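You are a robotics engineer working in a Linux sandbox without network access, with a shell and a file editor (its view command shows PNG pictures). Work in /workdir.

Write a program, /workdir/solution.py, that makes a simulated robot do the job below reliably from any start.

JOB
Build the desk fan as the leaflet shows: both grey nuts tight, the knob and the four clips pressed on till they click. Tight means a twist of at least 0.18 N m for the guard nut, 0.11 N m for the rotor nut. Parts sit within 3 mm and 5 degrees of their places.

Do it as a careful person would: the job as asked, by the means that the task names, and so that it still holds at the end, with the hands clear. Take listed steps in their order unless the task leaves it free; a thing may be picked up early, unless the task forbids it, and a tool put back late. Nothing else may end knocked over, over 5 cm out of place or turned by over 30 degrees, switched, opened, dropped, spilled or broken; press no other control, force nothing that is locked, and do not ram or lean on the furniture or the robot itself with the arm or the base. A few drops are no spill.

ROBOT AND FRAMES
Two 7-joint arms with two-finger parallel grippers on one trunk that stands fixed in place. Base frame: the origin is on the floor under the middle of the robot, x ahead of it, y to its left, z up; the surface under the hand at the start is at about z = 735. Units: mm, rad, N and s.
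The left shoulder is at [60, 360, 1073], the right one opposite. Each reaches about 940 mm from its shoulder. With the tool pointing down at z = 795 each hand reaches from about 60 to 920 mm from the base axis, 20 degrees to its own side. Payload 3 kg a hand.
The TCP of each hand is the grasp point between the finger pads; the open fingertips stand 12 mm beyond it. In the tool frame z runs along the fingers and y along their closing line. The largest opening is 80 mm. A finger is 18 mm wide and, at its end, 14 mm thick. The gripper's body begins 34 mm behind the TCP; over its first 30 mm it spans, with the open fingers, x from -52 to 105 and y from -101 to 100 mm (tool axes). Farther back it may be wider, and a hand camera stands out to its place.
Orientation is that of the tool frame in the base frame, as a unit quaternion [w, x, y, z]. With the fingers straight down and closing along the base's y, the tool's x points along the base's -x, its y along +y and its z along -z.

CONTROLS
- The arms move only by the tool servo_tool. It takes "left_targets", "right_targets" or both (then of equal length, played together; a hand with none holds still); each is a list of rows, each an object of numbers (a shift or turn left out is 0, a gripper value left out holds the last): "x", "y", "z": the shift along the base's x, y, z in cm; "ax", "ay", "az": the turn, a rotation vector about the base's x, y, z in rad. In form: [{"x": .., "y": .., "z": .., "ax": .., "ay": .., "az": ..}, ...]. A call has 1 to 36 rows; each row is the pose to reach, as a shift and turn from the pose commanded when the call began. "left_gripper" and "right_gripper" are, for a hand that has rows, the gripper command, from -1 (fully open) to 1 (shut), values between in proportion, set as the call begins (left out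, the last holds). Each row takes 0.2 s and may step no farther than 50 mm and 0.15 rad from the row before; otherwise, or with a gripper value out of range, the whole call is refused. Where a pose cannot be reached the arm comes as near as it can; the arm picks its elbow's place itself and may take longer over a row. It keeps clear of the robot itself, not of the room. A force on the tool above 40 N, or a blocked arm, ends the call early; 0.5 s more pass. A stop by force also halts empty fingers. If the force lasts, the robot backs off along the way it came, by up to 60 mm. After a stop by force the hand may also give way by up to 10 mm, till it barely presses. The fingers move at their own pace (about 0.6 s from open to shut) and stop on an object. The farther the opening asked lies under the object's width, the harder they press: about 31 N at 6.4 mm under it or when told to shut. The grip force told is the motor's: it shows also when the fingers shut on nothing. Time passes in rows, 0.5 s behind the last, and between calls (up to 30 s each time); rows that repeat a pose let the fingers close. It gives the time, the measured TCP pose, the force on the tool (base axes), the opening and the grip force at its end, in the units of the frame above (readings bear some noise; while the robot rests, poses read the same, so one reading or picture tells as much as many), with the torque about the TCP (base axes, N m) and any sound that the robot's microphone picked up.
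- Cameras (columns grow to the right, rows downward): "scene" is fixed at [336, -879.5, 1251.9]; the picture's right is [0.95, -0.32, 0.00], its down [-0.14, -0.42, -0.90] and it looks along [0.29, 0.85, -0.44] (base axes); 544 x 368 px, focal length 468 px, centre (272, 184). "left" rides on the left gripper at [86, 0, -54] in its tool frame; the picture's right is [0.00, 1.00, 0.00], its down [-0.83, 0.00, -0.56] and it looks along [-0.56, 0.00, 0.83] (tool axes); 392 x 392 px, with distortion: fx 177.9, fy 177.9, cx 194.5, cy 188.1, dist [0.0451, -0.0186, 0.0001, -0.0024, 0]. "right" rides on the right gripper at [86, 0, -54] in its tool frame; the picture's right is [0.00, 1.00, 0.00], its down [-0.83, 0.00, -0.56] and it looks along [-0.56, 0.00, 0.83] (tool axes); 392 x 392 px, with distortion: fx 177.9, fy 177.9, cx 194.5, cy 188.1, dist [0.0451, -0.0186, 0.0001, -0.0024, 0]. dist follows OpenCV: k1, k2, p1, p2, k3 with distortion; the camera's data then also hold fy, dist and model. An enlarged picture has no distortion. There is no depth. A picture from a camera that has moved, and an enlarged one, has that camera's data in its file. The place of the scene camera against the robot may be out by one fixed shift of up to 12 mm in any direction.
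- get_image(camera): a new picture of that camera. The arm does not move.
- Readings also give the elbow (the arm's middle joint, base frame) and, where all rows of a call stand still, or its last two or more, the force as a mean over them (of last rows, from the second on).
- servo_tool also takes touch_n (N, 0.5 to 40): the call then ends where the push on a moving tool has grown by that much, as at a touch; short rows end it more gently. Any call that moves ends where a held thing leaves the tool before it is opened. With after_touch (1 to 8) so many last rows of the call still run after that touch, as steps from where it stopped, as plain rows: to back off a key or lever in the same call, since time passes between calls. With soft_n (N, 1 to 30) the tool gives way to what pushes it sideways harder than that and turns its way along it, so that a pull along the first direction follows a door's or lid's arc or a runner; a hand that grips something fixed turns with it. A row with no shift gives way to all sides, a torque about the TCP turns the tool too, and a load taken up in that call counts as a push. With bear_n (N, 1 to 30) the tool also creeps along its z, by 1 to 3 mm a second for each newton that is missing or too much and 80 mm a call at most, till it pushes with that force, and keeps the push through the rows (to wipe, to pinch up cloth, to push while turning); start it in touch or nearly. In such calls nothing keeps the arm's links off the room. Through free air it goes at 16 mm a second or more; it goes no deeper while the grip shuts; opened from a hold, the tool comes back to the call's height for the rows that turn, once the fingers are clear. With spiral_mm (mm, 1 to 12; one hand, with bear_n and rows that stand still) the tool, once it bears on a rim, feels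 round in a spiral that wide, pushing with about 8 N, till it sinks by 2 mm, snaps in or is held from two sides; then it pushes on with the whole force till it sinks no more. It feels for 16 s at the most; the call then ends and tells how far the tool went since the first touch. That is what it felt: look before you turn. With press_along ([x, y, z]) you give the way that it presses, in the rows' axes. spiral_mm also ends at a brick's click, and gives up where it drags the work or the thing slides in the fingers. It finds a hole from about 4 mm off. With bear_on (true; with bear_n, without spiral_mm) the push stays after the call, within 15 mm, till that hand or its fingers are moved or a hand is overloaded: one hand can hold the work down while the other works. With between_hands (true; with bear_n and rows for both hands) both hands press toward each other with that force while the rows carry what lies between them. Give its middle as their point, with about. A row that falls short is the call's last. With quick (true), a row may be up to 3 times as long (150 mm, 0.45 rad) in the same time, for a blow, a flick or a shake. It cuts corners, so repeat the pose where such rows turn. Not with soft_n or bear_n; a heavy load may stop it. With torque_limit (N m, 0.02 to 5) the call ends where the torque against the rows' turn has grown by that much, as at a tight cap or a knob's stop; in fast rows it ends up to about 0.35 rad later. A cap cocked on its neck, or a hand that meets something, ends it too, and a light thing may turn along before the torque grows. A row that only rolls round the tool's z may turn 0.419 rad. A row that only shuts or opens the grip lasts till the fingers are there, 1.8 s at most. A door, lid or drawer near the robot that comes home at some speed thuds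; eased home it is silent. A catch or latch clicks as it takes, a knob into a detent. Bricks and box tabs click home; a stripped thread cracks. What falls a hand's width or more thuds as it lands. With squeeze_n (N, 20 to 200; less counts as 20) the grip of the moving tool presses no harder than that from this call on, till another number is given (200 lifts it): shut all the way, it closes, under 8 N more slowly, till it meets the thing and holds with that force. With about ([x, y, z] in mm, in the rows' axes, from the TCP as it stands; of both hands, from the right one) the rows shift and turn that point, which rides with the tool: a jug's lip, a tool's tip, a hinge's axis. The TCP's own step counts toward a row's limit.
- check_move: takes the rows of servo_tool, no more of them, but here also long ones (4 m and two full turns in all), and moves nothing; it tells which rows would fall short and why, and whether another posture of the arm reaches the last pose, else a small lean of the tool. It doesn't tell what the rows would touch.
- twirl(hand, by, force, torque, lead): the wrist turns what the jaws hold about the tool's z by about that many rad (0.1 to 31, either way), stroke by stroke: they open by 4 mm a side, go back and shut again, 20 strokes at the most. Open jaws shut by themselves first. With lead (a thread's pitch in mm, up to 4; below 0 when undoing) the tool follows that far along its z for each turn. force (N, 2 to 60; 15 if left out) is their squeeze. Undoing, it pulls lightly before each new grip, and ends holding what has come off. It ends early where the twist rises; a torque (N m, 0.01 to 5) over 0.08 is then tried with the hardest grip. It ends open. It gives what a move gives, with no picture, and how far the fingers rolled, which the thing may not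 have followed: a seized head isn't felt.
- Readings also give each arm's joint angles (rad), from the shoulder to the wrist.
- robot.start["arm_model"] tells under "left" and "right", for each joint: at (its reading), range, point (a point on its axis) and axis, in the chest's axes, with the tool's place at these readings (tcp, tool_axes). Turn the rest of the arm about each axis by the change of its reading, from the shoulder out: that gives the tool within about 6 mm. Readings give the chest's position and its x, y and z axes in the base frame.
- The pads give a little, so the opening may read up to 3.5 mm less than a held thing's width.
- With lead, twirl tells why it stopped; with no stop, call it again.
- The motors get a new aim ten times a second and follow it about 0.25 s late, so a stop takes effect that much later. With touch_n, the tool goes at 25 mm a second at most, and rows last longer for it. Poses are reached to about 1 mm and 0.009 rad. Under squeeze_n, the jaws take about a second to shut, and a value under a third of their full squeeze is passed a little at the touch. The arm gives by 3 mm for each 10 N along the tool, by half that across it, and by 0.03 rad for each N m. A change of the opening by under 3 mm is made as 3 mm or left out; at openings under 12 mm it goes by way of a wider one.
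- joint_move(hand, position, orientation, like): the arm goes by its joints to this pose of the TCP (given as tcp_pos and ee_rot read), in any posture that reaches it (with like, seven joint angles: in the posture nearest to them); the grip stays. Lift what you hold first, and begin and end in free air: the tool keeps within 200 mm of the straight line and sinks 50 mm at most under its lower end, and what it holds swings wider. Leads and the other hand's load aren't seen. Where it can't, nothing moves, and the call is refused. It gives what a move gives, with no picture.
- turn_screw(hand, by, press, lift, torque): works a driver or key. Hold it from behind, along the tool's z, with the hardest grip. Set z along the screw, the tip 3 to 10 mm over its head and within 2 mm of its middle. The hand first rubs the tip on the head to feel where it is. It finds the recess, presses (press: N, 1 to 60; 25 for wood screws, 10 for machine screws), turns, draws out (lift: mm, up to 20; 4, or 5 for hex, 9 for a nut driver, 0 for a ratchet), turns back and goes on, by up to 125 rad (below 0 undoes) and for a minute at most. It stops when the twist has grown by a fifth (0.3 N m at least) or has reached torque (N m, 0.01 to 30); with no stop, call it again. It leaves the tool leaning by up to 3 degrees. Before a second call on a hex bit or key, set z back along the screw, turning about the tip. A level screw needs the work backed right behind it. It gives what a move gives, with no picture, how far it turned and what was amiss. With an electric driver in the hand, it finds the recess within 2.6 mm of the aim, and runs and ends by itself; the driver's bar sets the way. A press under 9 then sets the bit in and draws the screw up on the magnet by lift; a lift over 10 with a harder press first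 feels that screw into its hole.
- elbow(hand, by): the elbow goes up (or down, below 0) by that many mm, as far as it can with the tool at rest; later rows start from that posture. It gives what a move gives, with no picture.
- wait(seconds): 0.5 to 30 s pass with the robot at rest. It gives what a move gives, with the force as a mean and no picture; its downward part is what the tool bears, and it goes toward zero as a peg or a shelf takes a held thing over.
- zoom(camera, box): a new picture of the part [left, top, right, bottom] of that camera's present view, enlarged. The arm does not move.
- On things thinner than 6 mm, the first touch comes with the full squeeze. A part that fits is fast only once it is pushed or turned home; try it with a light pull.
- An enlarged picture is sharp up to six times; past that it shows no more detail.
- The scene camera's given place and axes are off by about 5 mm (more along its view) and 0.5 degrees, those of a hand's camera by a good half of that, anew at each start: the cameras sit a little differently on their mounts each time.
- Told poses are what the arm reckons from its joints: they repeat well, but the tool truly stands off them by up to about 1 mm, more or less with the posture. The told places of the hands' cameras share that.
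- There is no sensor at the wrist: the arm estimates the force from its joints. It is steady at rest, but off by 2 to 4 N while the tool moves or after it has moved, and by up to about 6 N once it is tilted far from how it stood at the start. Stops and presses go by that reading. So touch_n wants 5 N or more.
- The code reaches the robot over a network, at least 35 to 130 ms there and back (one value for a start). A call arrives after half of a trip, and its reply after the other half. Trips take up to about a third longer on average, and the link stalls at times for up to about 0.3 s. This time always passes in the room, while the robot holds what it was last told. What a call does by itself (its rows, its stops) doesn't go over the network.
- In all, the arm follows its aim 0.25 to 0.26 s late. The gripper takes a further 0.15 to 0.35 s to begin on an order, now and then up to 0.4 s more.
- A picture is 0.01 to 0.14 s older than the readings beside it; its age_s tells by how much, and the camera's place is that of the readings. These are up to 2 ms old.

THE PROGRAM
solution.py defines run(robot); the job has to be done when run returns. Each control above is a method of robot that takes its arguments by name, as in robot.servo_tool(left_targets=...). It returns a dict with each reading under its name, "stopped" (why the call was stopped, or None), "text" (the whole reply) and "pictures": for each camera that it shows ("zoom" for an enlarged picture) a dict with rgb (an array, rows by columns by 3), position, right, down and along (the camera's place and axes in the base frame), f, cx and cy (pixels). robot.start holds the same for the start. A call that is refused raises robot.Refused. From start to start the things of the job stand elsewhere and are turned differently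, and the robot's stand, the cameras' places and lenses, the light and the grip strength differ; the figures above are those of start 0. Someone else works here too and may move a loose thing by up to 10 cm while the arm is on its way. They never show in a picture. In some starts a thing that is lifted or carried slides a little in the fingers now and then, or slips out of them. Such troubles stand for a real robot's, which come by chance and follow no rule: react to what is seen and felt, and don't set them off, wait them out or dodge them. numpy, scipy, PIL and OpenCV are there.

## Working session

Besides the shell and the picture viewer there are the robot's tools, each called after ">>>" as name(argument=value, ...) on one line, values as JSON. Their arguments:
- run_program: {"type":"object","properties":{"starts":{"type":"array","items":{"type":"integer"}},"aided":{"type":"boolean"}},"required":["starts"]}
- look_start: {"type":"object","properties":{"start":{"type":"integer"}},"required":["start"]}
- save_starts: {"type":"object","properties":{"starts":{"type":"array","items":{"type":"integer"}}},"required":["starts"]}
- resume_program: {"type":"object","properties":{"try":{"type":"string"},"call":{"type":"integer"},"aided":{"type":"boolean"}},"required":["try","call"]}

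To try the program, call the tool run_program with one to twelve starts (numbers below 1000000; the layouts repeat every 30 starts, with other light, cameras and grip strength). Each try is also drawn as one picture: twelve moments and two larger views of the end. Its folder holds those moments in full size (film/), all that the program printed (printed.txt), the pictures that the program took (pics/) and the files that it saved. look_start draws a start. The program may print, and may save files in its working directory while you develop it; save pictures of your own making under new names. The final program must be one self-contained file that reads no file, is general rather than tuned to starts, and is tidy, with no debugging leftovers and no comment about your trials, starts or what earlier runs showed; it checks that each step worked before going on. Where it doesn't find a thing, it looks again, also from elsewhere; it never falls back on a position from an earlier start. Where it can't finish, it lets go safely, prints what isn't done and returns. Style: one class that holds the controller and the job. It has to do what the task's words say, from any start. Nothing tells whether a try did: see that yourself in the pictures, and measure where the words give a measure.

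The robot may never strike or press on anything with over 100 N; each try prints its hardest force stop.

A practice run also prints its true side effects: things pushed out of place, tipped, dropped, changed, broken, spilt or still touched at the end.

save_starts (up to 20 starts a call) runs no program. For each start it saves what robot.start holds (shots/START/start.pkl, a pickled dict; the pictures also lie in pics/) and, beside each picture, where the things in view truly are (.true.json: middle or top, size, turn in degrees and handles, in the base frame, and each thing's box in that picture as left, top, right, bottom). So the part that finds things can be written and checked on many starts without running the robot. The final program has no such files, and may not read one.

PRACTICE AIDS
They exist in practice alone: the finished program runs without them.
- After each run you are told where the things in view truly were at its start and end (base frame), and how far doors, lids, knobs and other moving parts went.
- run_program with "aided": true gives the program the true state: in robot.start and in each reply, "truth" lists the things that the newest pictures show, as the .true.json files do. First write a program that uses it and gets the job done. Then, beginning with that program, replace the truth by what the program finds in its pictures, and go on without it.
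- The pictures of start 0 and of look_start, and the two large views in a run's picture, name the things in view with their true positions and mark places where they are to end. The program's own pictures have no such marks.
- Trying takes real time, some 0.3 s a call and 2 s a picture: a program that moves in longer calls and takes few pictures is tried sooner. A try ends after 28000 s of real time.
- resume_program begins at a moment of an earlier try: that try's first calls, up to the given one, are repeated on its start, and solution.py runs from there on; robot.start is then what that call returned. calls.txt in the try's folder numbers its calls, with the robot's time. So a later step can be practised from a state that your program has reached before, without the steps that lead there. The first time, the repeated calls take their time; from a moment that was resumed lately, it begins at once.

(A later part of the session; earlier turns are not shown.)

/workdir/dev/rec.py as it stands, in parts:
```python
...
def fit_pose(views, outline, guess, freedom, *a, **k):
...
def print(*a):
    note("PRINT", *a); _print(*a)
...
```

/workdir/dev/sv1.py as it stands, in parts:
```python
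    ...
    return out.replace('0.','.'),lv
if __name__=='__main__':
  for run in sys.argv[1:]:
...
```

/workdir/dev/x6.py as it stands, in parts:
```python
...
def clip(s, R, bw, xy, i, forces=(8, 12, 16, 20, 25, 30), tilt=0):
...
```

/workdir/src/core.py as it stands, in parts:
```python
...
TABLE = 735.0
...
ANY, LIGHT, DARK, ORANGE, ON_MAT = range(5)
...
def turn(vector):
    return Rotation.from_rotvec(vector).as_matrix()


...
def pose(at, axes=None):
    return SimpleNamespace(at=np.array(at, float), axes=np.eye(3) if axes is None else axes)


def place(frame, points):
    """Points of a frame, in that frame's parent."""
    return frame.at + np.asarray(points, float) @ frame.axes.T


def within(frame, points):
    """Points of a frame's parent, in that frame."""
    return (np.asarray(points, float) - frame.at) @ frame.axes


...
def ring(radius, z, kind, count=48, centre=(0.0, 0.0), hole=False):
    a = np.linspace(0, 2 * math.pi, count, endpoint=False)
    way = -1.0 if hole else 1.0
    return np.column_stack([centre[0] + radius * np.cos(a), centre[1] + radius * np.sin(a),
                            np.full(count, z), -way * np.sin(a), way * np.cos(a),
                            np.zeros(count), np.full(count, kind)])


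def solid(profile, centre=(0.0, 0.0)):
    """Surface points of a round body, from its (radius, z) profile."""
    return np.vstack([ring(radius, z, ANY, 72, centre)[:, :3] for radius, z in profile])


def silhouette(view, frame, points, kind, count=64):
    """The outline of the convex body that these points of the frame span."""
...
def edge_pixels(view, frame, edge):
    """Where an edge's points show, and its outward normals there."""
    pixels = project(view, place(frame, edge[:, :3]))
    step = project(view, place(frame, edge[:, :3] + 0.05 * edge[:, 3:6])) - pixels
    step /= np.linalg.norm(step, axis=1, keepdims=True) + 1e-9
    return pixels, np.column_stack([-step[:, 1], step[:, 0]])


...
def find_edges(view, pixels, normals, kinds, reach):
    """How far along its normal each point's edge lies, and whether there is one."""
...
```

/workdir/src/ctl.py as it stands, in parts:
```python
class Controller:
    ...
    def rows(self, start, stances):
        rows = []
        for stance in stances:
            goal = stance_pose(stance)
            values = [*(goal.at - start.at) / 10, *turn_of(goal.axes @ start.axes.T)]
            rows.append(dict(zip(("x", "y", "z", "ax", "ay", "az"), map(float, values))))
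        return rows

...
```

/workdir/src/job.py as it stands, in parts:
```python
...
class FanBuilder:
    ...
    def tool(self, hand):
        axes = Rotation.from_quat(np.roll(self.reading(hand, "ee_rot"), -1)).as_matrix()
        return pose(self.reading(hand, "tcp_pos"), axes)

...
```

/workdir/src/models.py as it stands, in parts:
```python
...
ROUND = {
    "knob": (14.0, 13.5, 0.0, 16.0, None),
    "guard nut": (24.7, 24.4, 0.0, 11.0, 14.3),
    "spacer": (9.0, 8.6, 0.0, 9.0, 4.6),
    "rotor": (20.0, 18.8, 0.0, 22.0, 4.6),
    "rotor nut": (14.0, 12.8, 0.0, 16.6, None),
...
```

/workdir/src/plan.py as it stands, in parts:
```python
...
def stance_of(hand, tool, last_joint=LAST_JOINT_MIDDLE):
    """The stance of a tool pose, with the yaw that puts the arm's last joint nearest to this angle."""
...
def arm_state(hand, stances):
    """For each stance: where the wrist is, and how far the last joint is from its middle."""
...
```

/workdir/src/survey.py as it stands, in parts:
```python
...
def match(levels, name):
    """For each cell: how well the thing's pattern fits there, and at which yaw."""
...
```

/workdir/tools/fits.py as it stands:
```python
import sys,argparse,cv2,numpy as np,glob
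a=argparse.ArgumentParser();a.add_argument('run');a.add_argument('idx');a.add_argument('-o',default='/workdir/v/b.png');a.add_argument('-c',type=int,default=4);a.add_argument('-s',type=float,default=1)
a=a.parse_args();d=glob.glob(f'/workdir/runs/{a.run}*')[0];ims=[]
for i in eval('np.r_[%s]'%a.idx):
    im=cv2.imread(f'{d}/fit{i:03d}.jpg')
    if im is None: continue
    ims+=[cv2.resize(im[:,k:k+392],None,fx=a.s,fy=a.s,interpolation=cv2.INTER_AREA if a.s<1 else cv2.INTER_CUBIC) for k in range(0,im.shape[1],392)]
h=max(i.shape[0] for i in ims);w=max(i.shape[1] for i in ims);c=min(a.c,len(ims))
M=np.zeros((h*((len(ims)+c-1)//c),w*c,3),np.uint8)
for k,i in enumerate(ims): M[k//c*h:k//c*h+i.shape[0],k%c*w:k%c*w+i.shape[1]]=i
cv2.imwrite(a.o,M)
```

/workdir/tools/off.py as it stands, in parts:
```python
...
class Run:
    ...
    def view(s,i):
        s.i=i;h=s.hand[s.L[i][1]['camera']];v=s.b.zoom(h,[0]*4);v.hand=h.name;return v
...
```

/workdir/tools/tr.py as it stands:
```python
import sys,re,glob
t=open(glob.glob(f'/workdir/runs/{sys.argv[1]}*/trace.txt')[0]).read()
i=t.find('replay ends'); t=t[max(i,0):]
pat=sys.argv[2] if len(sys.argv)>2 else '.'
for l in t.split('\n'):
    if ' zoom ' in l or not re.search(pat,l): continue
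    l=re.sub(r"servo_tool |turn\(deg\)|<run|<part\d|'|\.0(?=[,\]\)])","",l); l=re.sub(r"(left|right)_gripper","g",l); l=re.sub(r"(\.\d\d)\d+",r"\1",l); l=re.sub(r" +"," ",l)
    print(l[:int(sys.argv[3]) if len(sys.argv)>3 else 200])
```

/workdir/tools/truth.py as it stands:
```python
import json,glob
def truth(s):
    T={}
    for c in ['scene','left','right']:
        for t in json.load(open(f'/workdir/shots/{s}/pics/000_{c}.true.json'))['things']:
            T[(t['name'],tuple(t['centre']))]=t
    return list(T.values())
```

```bash
cd /workdir && cat > dev/r0.py <<'EOF'
exec(open('/workdir/tools/off.py').read())
import re
for run in ('032_start10','031'):
  r=Run(run)
  last={}
  for i,(n,k,rep) in enumerate(r.L):
    if n=='servo_tool' and 'out of reach' in rep['text']:
        h=r.hand['left' if 'left_targets' in k else 'right'];rows=k[h.name+'_targets']
        r.b.now=last;t0=r.b.tool(h);j=int(re.search(r'row (\d+)',rep['text']).group(1))
        out=[]
        for w in rows[max(0,j-2):j]:
            st=stance_of(h,pose(t0.at+10*np.array([w['x'],w['y'],w['z']]),turn([w['ax'],w['ay'],w['az']])@t0.axes))
            wr,roll=arm_state(h,st[None]);out.append(f"{st} wrist {wr[0].round()} s={np.linalg.norm(wr[0]-h.shoulder):.0f} roll {roll[0]:.2f}")
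        print(i,out[-1],re.search(r'\(row \d+: (.*)\)',rep['text']).group(1)[:70],'q',np.array(rep[h.name+'_joint angles']))
    last={**last,**{a:b for a,b in rep.items() if a!='pictures'}}
EOF
python dev/r0.py; python tools/tr.py 032_start14 "fit0(6[6-9]|7[0-9]|8[0-3])" 150
```

```text
66 [ 347.36 -348.13  910.7    -0.05   -0.28   -0.17] wrist [ 206. -347. 1086.] s=147 roll 1.05 the arm would meet the robot's body; short by 38.0 mm and 0.017 rad q [ 0.67 -0.56 -0.84  3.03 -1.15  0.45  1.06]
107 [ 336.72 -328.95  895.8    -0.02   -0.14    0.77] wrist [ 221. -337. 1088.] s=163 roll 0.16 joint 4 at its end (1 is at the shoulder); short by 7.0 mm and 0.052 r q [ 2.31  1.61 -1.65  3.03  1.57  1.51 -1.54]
145 [ 363.54 -317.31  911.1    -0.01   -0.28   -0.01] wrist [ 224. -331. 1087.] s=167 roll 0.97 joint 4 at its end (1 is at the shoulder); short by 4.0 mm and 0.0 rad q [ 2.37  1.36 -1.72  3.03  1.57  1.17 -0.71]
186 [ 336.97 -329.13  896.6    -0.03   -0.16    0.54] wrist [ 217. -336. 1087.] s=160 roll 0.39 joint 4 at its end (1 is at the shoulder); short by 11.0 mm and 0.087  q [ 2.33  1.58 -1.65  3.03  1.57  1.45 -1.33]
224 [ 333.09 -342.97  896.1    -0.09   -0.26   -0.33] wrist [ 196. -340. 1074.] s=138 roll 1.27 joint 4 at its end (1 is at the shoulder); short by 36.0 mm and 0.035  q [ 2.4   1.37 -1.62  3.03  1.57  1.11 -0.28]
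262 [ 354.95 -307.8   911.1     0.03   -0.25    0.11] wrist [ 220. -330. 1090.] s=163 roll 0.86 joint 4 at its end (1 is at the shoulder); short by 9.0 mm and 0.017 r q [ 2.44  1.2  -1.8   3.03  1.49  1.04 -0.81]
300 [ 334.59 -338.3   911.5    -0.03   -0.27   -0.12] wrist [ 196. -343. 1088.] s=137 roll 1.03 joint 4 at its end (1 is at the shoulder); short by 39.0 mm and 0.017  q [ 2.38  1.41 -1.71  3.03  1.57  1.2  -0.59]
339 [ 340.06 -330.33  896.3    -0.04   -0.16    0.42] wrist [ 221. -335. 1087.] s=164 roll 0.52 joint 4 at its end (1 is at the shoulder); short by 7.0 mm and 0.052 r q [ 2.33  1.6  -1.64  3.03  1.57  1.46 -1.18]
826 [ 817.33 -568.1   811.     -0.     -0.      0.2 ] wrist [ 732. -545. 1018.] s=700 roll 0.32 joint 1 at its end (1 is at the shoulder); short by 10.0 mm and 0.0 ra q [-2.86 -1.65  1.57  0.9   1.64  1.52 -0.82]
875 [ 817.33 -568.1   811.     -0.     -0.      0.2 ] wrist [ 732. -545. 1018.] s=700 roll 0.32 joint 1 at its end (1 is at the shoulder); short by 11.0 mm and 0.0 ra q [-2.85 -1.65  1.57  0.91  1.64  1.52 -0.82]
924 [ 817.33 -568.1   811.      0.     -0.      0.2 ] wrist [ 732. -545. 1018.] s=700 roll 0.32 joint 1 at its end (1 is at the shoulder); short by 10.0 mm and 0.0 ra q [-2.86 -1.65  1.57  0.91  1.63  1.52 -0.81]
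 fit066 see_held<see_held rotor at [420.43 -1.72 934.32] moved [-0.6 -0.5 0. ] [-0.34 1.29 -0. ] support 0.78
 fit067 height_on_fan<height_on_fan rotor at [420.98 -1.29 885.13] moved [-0.21 -0.05 -0.37] [ 0. -0. 0.] support 0.86
 fit068 measure<find rotor nut at [778.08 86.85 734.85] moved [-0.42 0.35 -0.15] [-0. 0. -0.] support 0.59
 fit069 measure<find rotor nut at [778.2 86.65 734.33] moved [ 0.12 -0.2 -0.67] [-0. -0. 0.] support 0.57
 fit070 measure<find rotor nut at [778.08 86.75 734.28] moved [-0. -0.1 -0.72] [ 0. 0. -0.] support 0.57
 fit071 see_held<see_held rotor nut at [779.13 88.27 735.31] moved [ 1.46 0.84 -0.01] [ 0.81 -1.08 0. ] support 0.73
 fit072 see_held<see_held rotor nut at [778.94 87.82 760.8 ] moved [ 1.14 0.33 -0. ] [-0.12 -0.56 -0. ] support 0.70
 fit073 measure<find rotor nut at [702.82 51.51 737.05] moved [0.32 0.51 2.05] [-0. 0. 0.] support 0.55
 fit074 measure<find rotor nut at [701.26 49.88 735.11] moved [-1.56 -1.63 0.11] [ 0. -0. 0.] support 0.58
 fit075 measure<find rotor nut at [702.84 51.48 737.03] moved [ 0.02 -0.03 2.03] [-0. -0. 0.] support 0.51
 fit076 see_held<see_held rotor nut at [701.53 49.44 735.11] moved [-1.65 -2.07 0.01] [-3.18 1.85 -0. ] support 0.64
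 fit077 see_held<see_held rotor nut at [703.94 52.16 759.5 ] moved [ 0.12 0.79 -0. ] [-0.54 0.13 -0. ] support 0.38
 fit078 measure<find rotor nut at [703.94 50.33 737.23] moved [0.44 0.33 2.23] [-0. 0. 0.] support 0.51
 fit079 measure<find rotor nut at [704.14 50.32 736.89] moved [0.64 0.32 1.89] [-0. 0. 0.] support 0.55
 fit080 measure<find rotor nut at [701.95 48.89 734.71] moved [-2.18 -1.42 -0.29] [ 0. -0. 0.] support 0.61
 fit081 measure<find rotor nut at [704.17 50.27 736.92] moved [ 0.03 -0.05 1.92] [-0. 0. -0.] support 0.49
 fit082 see_held<see_held rotor nut at [701.78 49.33 735.21] moved [-1.81 -1.66 0.01] [-1.22 3.14 -0. ] support 0.65
 fit083 see_held<see_held rotor nut at [702.48 49.31 759.96] moved [-1.69 -1.66 0.01] [-2.43 2.58 -0. ] support 0.50
```

```bash
cd /workdir && python tools/fits.py 032_start14 68,69,71,73,74,76,77,78 -c 4 -s .85; python tools/tr.py 032_start14 "^c3(0[5-9]|1[0-2]) |^c3(4[0-9]|5[0-9]) " 210
```

```text
c305 t=493.1 l n=1 grip<take<put_on | [778.9, 85.7, 772.8] F [-1.2, 1.5, -0.5] M [-0.13, -0.02, -0.16] w 45.4 0.0 | 
c306 t=495.1 l n=7 {touch_n: 12} grip<take<put_on | [778, 87.2, 749] F [-0.3, 1.6, -1.1] M [-0.18, 0, 0.04] w 45.4 0.0 | 
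c307 t=497.4 l n=6 {g: 1.0} grip<take<put_on | [778, 87.2, 749.1] F [-0.5, 1, -1.1] M [-0.11, -0.02, 0.04] w 27.0 34.7 | 
c309 t=498.8 l n=3 lift<grip<take | [777.9, 87.6, 774.6] F [-0.9, 1.6, -2.7] M [-0.18, -0.1, -0.2] w 27.0 35.2 | 
c311 t=500.7 l n=17 travel<measure_fan<measure_post | [667.1, 54.5, 882.8] F [-1.2, 0.2, -2] M [-0.08, -0.16, -0.04] w 0.0 27.7 | STOP stopped in row 6 (left hand): the held thing left the tool; the commanded p
c312 t=502.5 l n=4 {g: 0.6} let_go<<module><_run_code | [667.1, 54.5, 882.9] F [-0.8, 0.7, -2] M [-0.15, -0.03, -0.03] w 15.8 0.0 | 
c340 t=545.9 l n=6 {g: 1.0} grip<take<put_on | [702.7, 51.1, 750.7] F [-0.9, 1.9, -1.5] M [-0.26, 0.05, -0.01] w 27.0 35.5 | 
c342 t=547.3 l n=3 lift<grip<take | [703.6, 50.7, 774.9] F [-1.2, 1.5, -2.4] M [-0.15, -0.01, -0.21] w 27.0 0.0 | 
c344 t=548.0 l n=4 lift<let_go<<module> | [703.6, 50.7, 778.4] F [-1.6, 1.4, -1.3] M [-0.09, -0.03, -0.2] w 0.0 27.2 | STOP stopped in row 1 (left hand): the held thing left the tool; the commanded pose is now 
c345 t=549.7 l n=4 {g: 0.6} let_go<<module><_run_code | [703.5, 50.9, 777.9] F [-1.3, 1, -1.2] M [-0.02, 0.02, -0.17] w 15.8 0.1 | 
c346 t=551.1 l n=4 lift<let_go<<module> | [703.4, 50.5, 818.2] F [-0.9, 0.6, -2.8] M [0, -0.09, -0.1] w 15.8 0.2 | 
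c347 t=556.4 l n=20 {g: -1.0} travel<survey_views<survey | [400.1, 200, 1060.2] F [-0.9, 1.3, -2.3] M [-0.19, -0.11, -0.12] w 79.6 0.0 | 
c350 t=558.9 l n=8 {g: -1.0} travel<survey_views<survey | [580.4, 200.5, 1059.6] F [-0.2, 0, -2] M [-0.09, 0.08, -0.15] w 79.6 0.1 | 
c353 t=561.4 l n=8 {g: -1.0} travel<survey_views<survey | [759.8, 199.7, 1060.4] F [-0.9, 2.1, -0.1] M [-0.27, -0.01, -0.05] w 79.6 0.0 | 
c356 t=564.9 l n=13 travel<park<travel | [419.6, 430.4, 1039.7] F [-1, 1.1, -1.2] M [0, -0.1, -0.12] w 79.6 0.1 | 
c357 t=567.4 r n=9 {g: -1.0} travel<survey_views<survey | [399.9, -199.7, 1060.1] F [-1.4, -0.4, 1] M [0.14, -0.08, -0.02] w 79.9 0.1 | 
```

View /workdir/v/b.png

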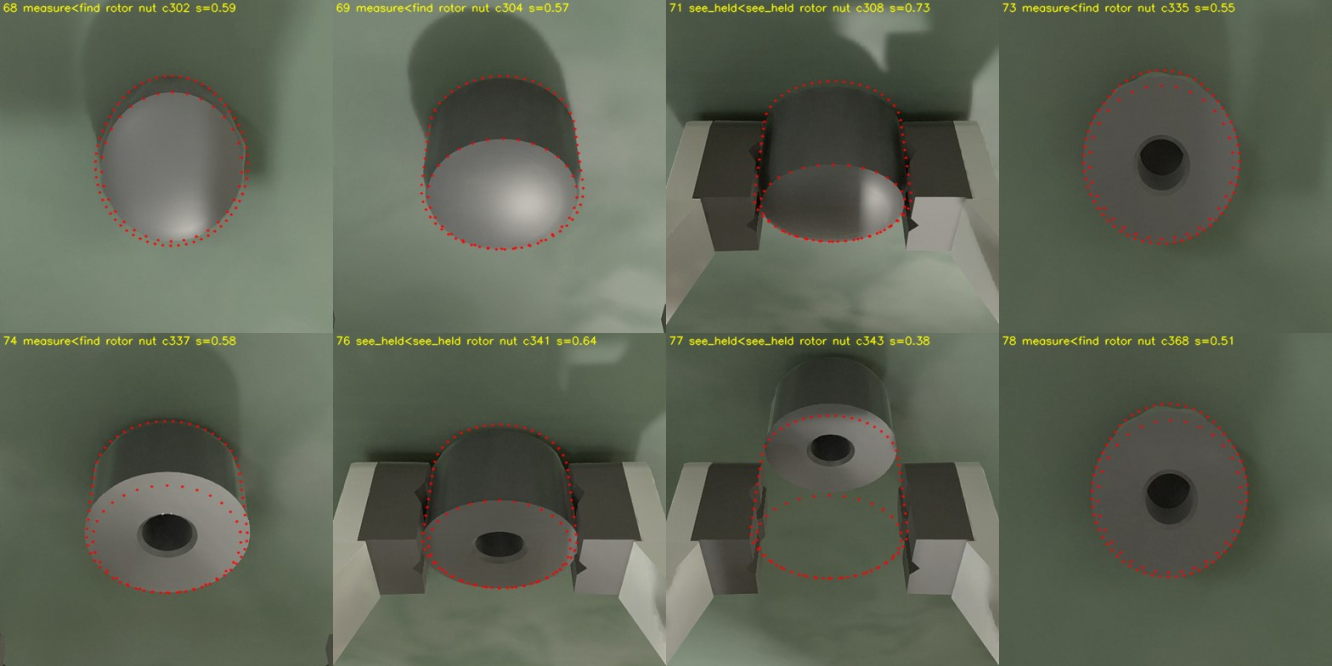

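```bash
cd /workdir && cat > dev/geo4.py <<'EOF'
exec(open('/workdir/tools/off.py').read())
r=Run('032_start14')
ims=[]
for c,at in ((302,(778,86.7,735)),(304,(778,86.7,735)),(337,(702.8,51.3,735))):
    v=r.view(c);g=np.clip((v.rgb/255.)**.6*1.5-.25,0,1)
    im=cv2.resize((255*g).astype(np.uint8),None,fx=2,fy=2,interpolation=cv2.INTER_CUBIC)
    ims.append(im[80:700,160:630])
cv2.imwrite('/workdir/v/a.png',np.hstack(ims)[...,::-1])
EOF
python dev/geo4.py
```

```text
(no output)
```

View /workdir/v/a.png

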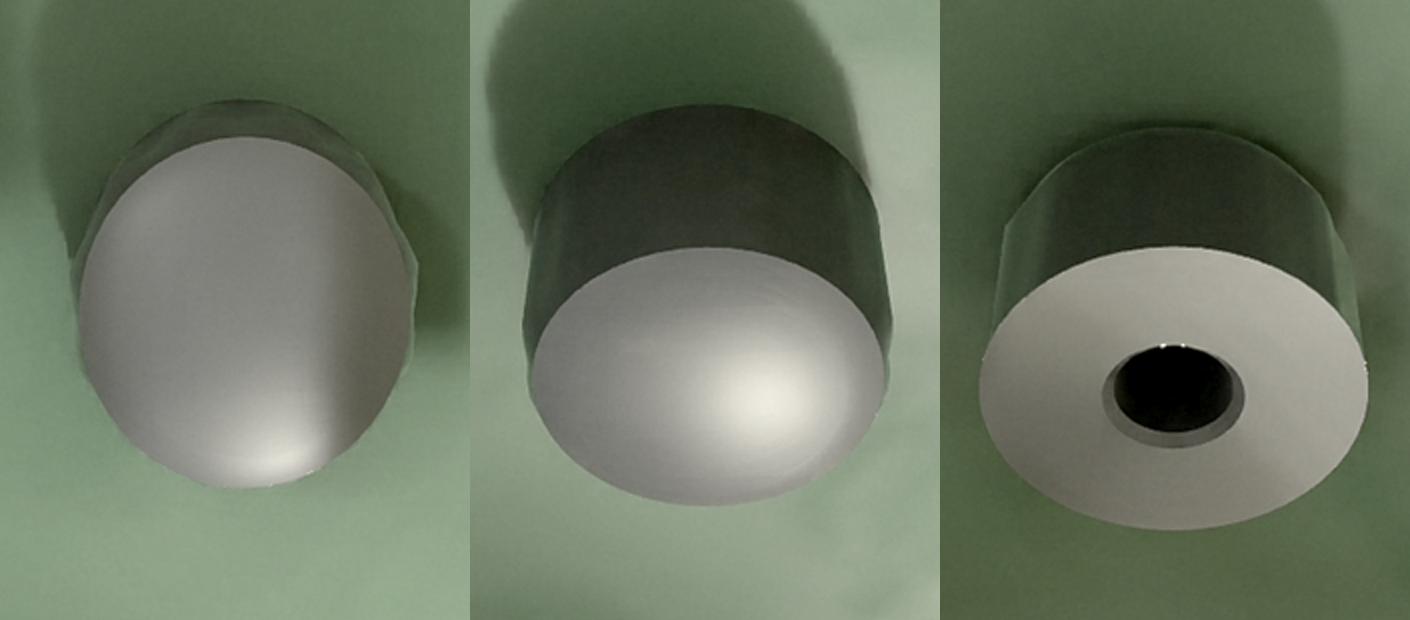

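```bash
cd /workdir && cat > dev/geo5.py <<'EOF'
exec(open('/workdir/tools/off.py').read())
import re
from scipy.optimize import minimize
def finds(run):
    r=Run(run);L=open(r.dir+'/trace.txt').read().split('\n');z=[];out=[]
    for l in L:
        m=re.match(r'c(\d+) zoom \w+ find',l)
        if m: z.append(int(m.group(1)))
        m=re.match(r'  fit\d+ measure<find ([a-z ]+) at \[([^\]]*)\].*support ([.\d]+)',l)
        if m:
            out.append((m.group(1),np.array(m.group(2).split(),float),list(z),float(m.group(3))))
    res=[]
    for a,b in zip(out,out[1:]):
        if a[2]==b[2] and a[0] in ROUND and a[0]!='dome' and b[3]>.56: res.append((a[0],b[1],[r.view(i) for i in a[2][-2:]]))
    return res
def outline_for(p,kind,bore=None):
    radius,face,sh,top=p
    rings=[ring(face,top,ANY,32)]+([ring(bore,top,ANY,32)] if bore else [])
    return lambda v,f:np.vstack([silhouette(v,f,solid([(radius,0),(radius,sh),(face,top)]),kind)]+rings)
def resid(views,o,at):
    f=fit_pose(views,o,pose([*at[:2],TABLE]),[3,3,.01,0,0,0],(1.2,.7,.5));m=[]
    for v in views:
        e=o(v,f);px,n=edge_pixels(v,f,e);per=v.f/np.median(within(v,place(f,e[:,:3]))[:,2])
        d,ok=find_edges(v,px,n,e[:,6].astype(int),int(1.2*per));m.append(np.where(ok,np.minimum(np.abs(d/per),.6),.6))
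    return np.mean(np.concatenate(m)),f
if __name__=='__main__':
  F=sum((finds(x) for x in sys.argv[2:]),[])
  for name in sys.argv[1].split(','):
    G=[f for f in F if f[0]==name][:4];radius,face,_,top,bore=ROUND[name][:5]
    p0=np.array([radius,face,top-(4 if name=='rotor nut' else 1.5),top])
    cost=lambda p:np.mean([resid(v,outline_for(p,ANY),at)[0] for _,at,v in G])
    o=minimize(cost,p0,method='Nelder-Mead',options=dict(maxfev=70,initial_simplex=np.vstack([p0,p0+np.diag([-.3,-.3,-1,-.5])])))
    print(name,len(G),p0,round(cost(p0),3),o.x,round(o.fun,3))
    for _,at,v in G:
        print('   ',*[f"{k} {(f:=resid([w],outline_for(o.x,kind,bore),at)[1]).at[:2]-at[:2]} {f.support:.2f}" for k,kind in(('any',ANY),('mat',ON_MAT)) for w in v])
EOF
python dev/geo5.py "rotor nut,knob,spacer,guard nut" 031 032_start14
```

```text
rotor nut 2 [14.  12.8 12.6 16.6] 0.229 [13.94 12.88 12.06 15.97] 0.145
    any [-0.3   0.24] 0.96 any [-0.42 -0.13] 0.99 mat [-0.3   0.26] 0.97 mat [-0.37 -0.16] 0.97
    any [-0.02  0.03] 0.99 any [ 0.13 -0.06] 0.98 mat [-0.04  0.04] 0.90 mat [ 0.12 -0.09] 0.80
knob 2 [14.  13.5 14.5 16. ] 0.185 [13.84 13.46 13.87 15.79] 0.149
    any [-0.32 -0.05] 1.00 any [-0.01  0.32] 0.99 mat [-0.3  -0.16] 0.99 mat [0.02 0.32] 0.99
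    any [0.06 0.03] 0.99 any [0.61 0.34] 0.99 mat [0.05 0.03] 1.00 mat [0.57 0.32] 0.99
spacer 4 [9.  8.6 7.5 9. ] 0.2 [8.82 8.59 7.4  8.96] 0.186
    any [-0.   -0.12] 0.88 any [-0.13 -0.31] 0.80 mat [-0.02 -0.04] 0.75 mat [-0.14 -0.29] 0.56
    any [-0.07  0.17] 0.88 any [0.08 0.04] 0.84 mat [0.01 0.17] 0.81 mat [0.11 0.05] 0.52
    any [-0.03 -0.26] 0.91 any [0.16 0.45] 0.76 mat [ 0.25 -0.35] 0.86 mat [-0.6   0.35] 0.53
    any [-0.1   0.01] 0.98 any [-0.08 -0.07] 0.86 mat [ 0.35 -0.13] 0.89 mat [-0.28  0.16] 0.65
guard nut 2 [24.7 24.4  9.5 11. ] 0.199 [24.42 24.28  9.35 11.01] 0.133
    any [ 0.12 -0.06] 0.97 any [ 0.01 -0.14] 0.78 mat [ 0.19 -0.06] 0.90 mat [ 0.02 -0.11] 0.80
    any [ 0.13 -0.02] 0.88 any [ 0.23 -0.19] 0.80 mat [ 0.19 -0.03] 0.80 mat [ 0.25 -0.18] 0.80
```

```bash
cd /workdir && cat dev/pl0.py; grep -n "ROUND\[" src/*.py; grep -n "ROUND.items\|on_mat\|ON_MAT" src/*.py
```

```text
import sys,pickle,time
sys.path.insert(0,'/workdir/tools')
exec(''.join(open('/workdir/src/'+f+'.py').read() for f in('core','models','survey','plan','job')))
from truth import truth
N={'fan stand':'stand','bowl guard':'bowl','domed guard':'dome','fan rotor':'rotor','speed knob':'knob','guard nut':'guard nut','shaft spacer':'spacer','rotor nut':'rotor nut','guard clip':'clip'}
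for s in range(30):
    t0=time.time()
    b=FanBuilder(SimpleNamespace(start=pickle.load(open(f'/workdir/shots/{s}/start.pkl','rb'))))
    for t in truth(s):
        if t['name'] not in N: continue
        n=N[t['name']];at=np.array([*t['centre'][:2],TABLE]);a=math.radians(t['yaw'])
        if n=='stand': b.stand=thing(n,pose(at-25*heading(a-math.pi/2),spin(a-math.pi/2)))
        else: b.loose.append(thing(n,pose(at,spin(a*(n in GUARDS)))))
    b.mat=(CELLS[...,0]>230)&(CELLS[...,1]<330)&(CELLS[...,1]>-380)
    spot=b.free_spot('stand',WORK_SPOT,b.stand);c,h,g=b.plan_grip(b.stand,(0,));yaws=b.roomy_yaws(spot)
    h.holds=thing('stand',inverse(g));b.now[h.name+'_tcp_pos']=chain(b.stand,g).at;b.stand=None
    f=b.plan_release(h,spot,yaws);b.stand=thing('stand',f);h.holds=None
    out=f"{s}: {spot[:2].astype(int)} {yaw_of(f):.1f} c{c:.0f}{h.name[0]}"
    for n,peg in [(n,0) for n in("knob","bowl","guard nut","spacer","rotor","rotor nut","dome")]+[('clip',k) for k in range(4)]:
        c,h,g,it=min([(*b.plan_grip(i,PARTS[n].leans),i) for i in b.loose if i.name==n],key=lambda p:p[0])
        tag=''
        if not np.isfinite(c):
            c,h,g=b.plan_grip(it,ANY_LEAN);tag='F'
        lean=math.acos(min(1,-g.axes[2,2]))
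        out+=f" | {n[0]+n[-1]} {tag}{h.name[0]}{c:.0f}"+(f"/{lean:.2f}" if lean>.01 and n!='knob' else '')
        if tag: g=grips_of(n,PARTS[n].leans)[0]
        b.loose=[i for i in b.loose if i is not it];h.holds=thing(n,inverse(g));p=PARTS[n]
        try:
            f=b.plan_release(h,b.seat(n,peg).at+(p.rest-p.seat)*UP,yaw_of(b.stand)+(YAWS[::8] if n in GUARDS else YAWS))
            out+=" %.0f"%b.costs(h,[b.carrying(h,f)],opening_for(n))[0]
        except Trouble: out+=' XX'
        h.holds=None
        if n in('knob','clip'):
            try: b.hand_at(n,b.seat(n,peg),p.leans[:1])
            except Trouble: out+=' PP'
        b.fitted.append((n,peg))
    print(out.replace('0.','.').replace(' | ','|'),'%.0fs'%(time.time()-t0))
src/models.py:57:    radius, face, bottom, top, bore = ROUND[name]
src/models.py:157:    radius, _, _, top, _ = ROUND[name]
src/core.py:18:ANY, LIGHT, DARK, ORANGE, ON_MAT = range(5)
src/job.py:284:        outline = outline_of(name, on_mat=True)
src/models.py:76:    return silhouette(view, frame, base_points(), ON_MAT, 120)
src/models.py:143:def outline_of(name, on_mat=False):
src/models.py:146:    return round_outline(name, ON_MAT if on_mat and name not in ("rotor", "spacer") else ANY)
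src/plan.py:21:BULK = {name: [(0, 0, top, radius)] for name, (radius, _, _, top, _) in ROUND.items()}
```

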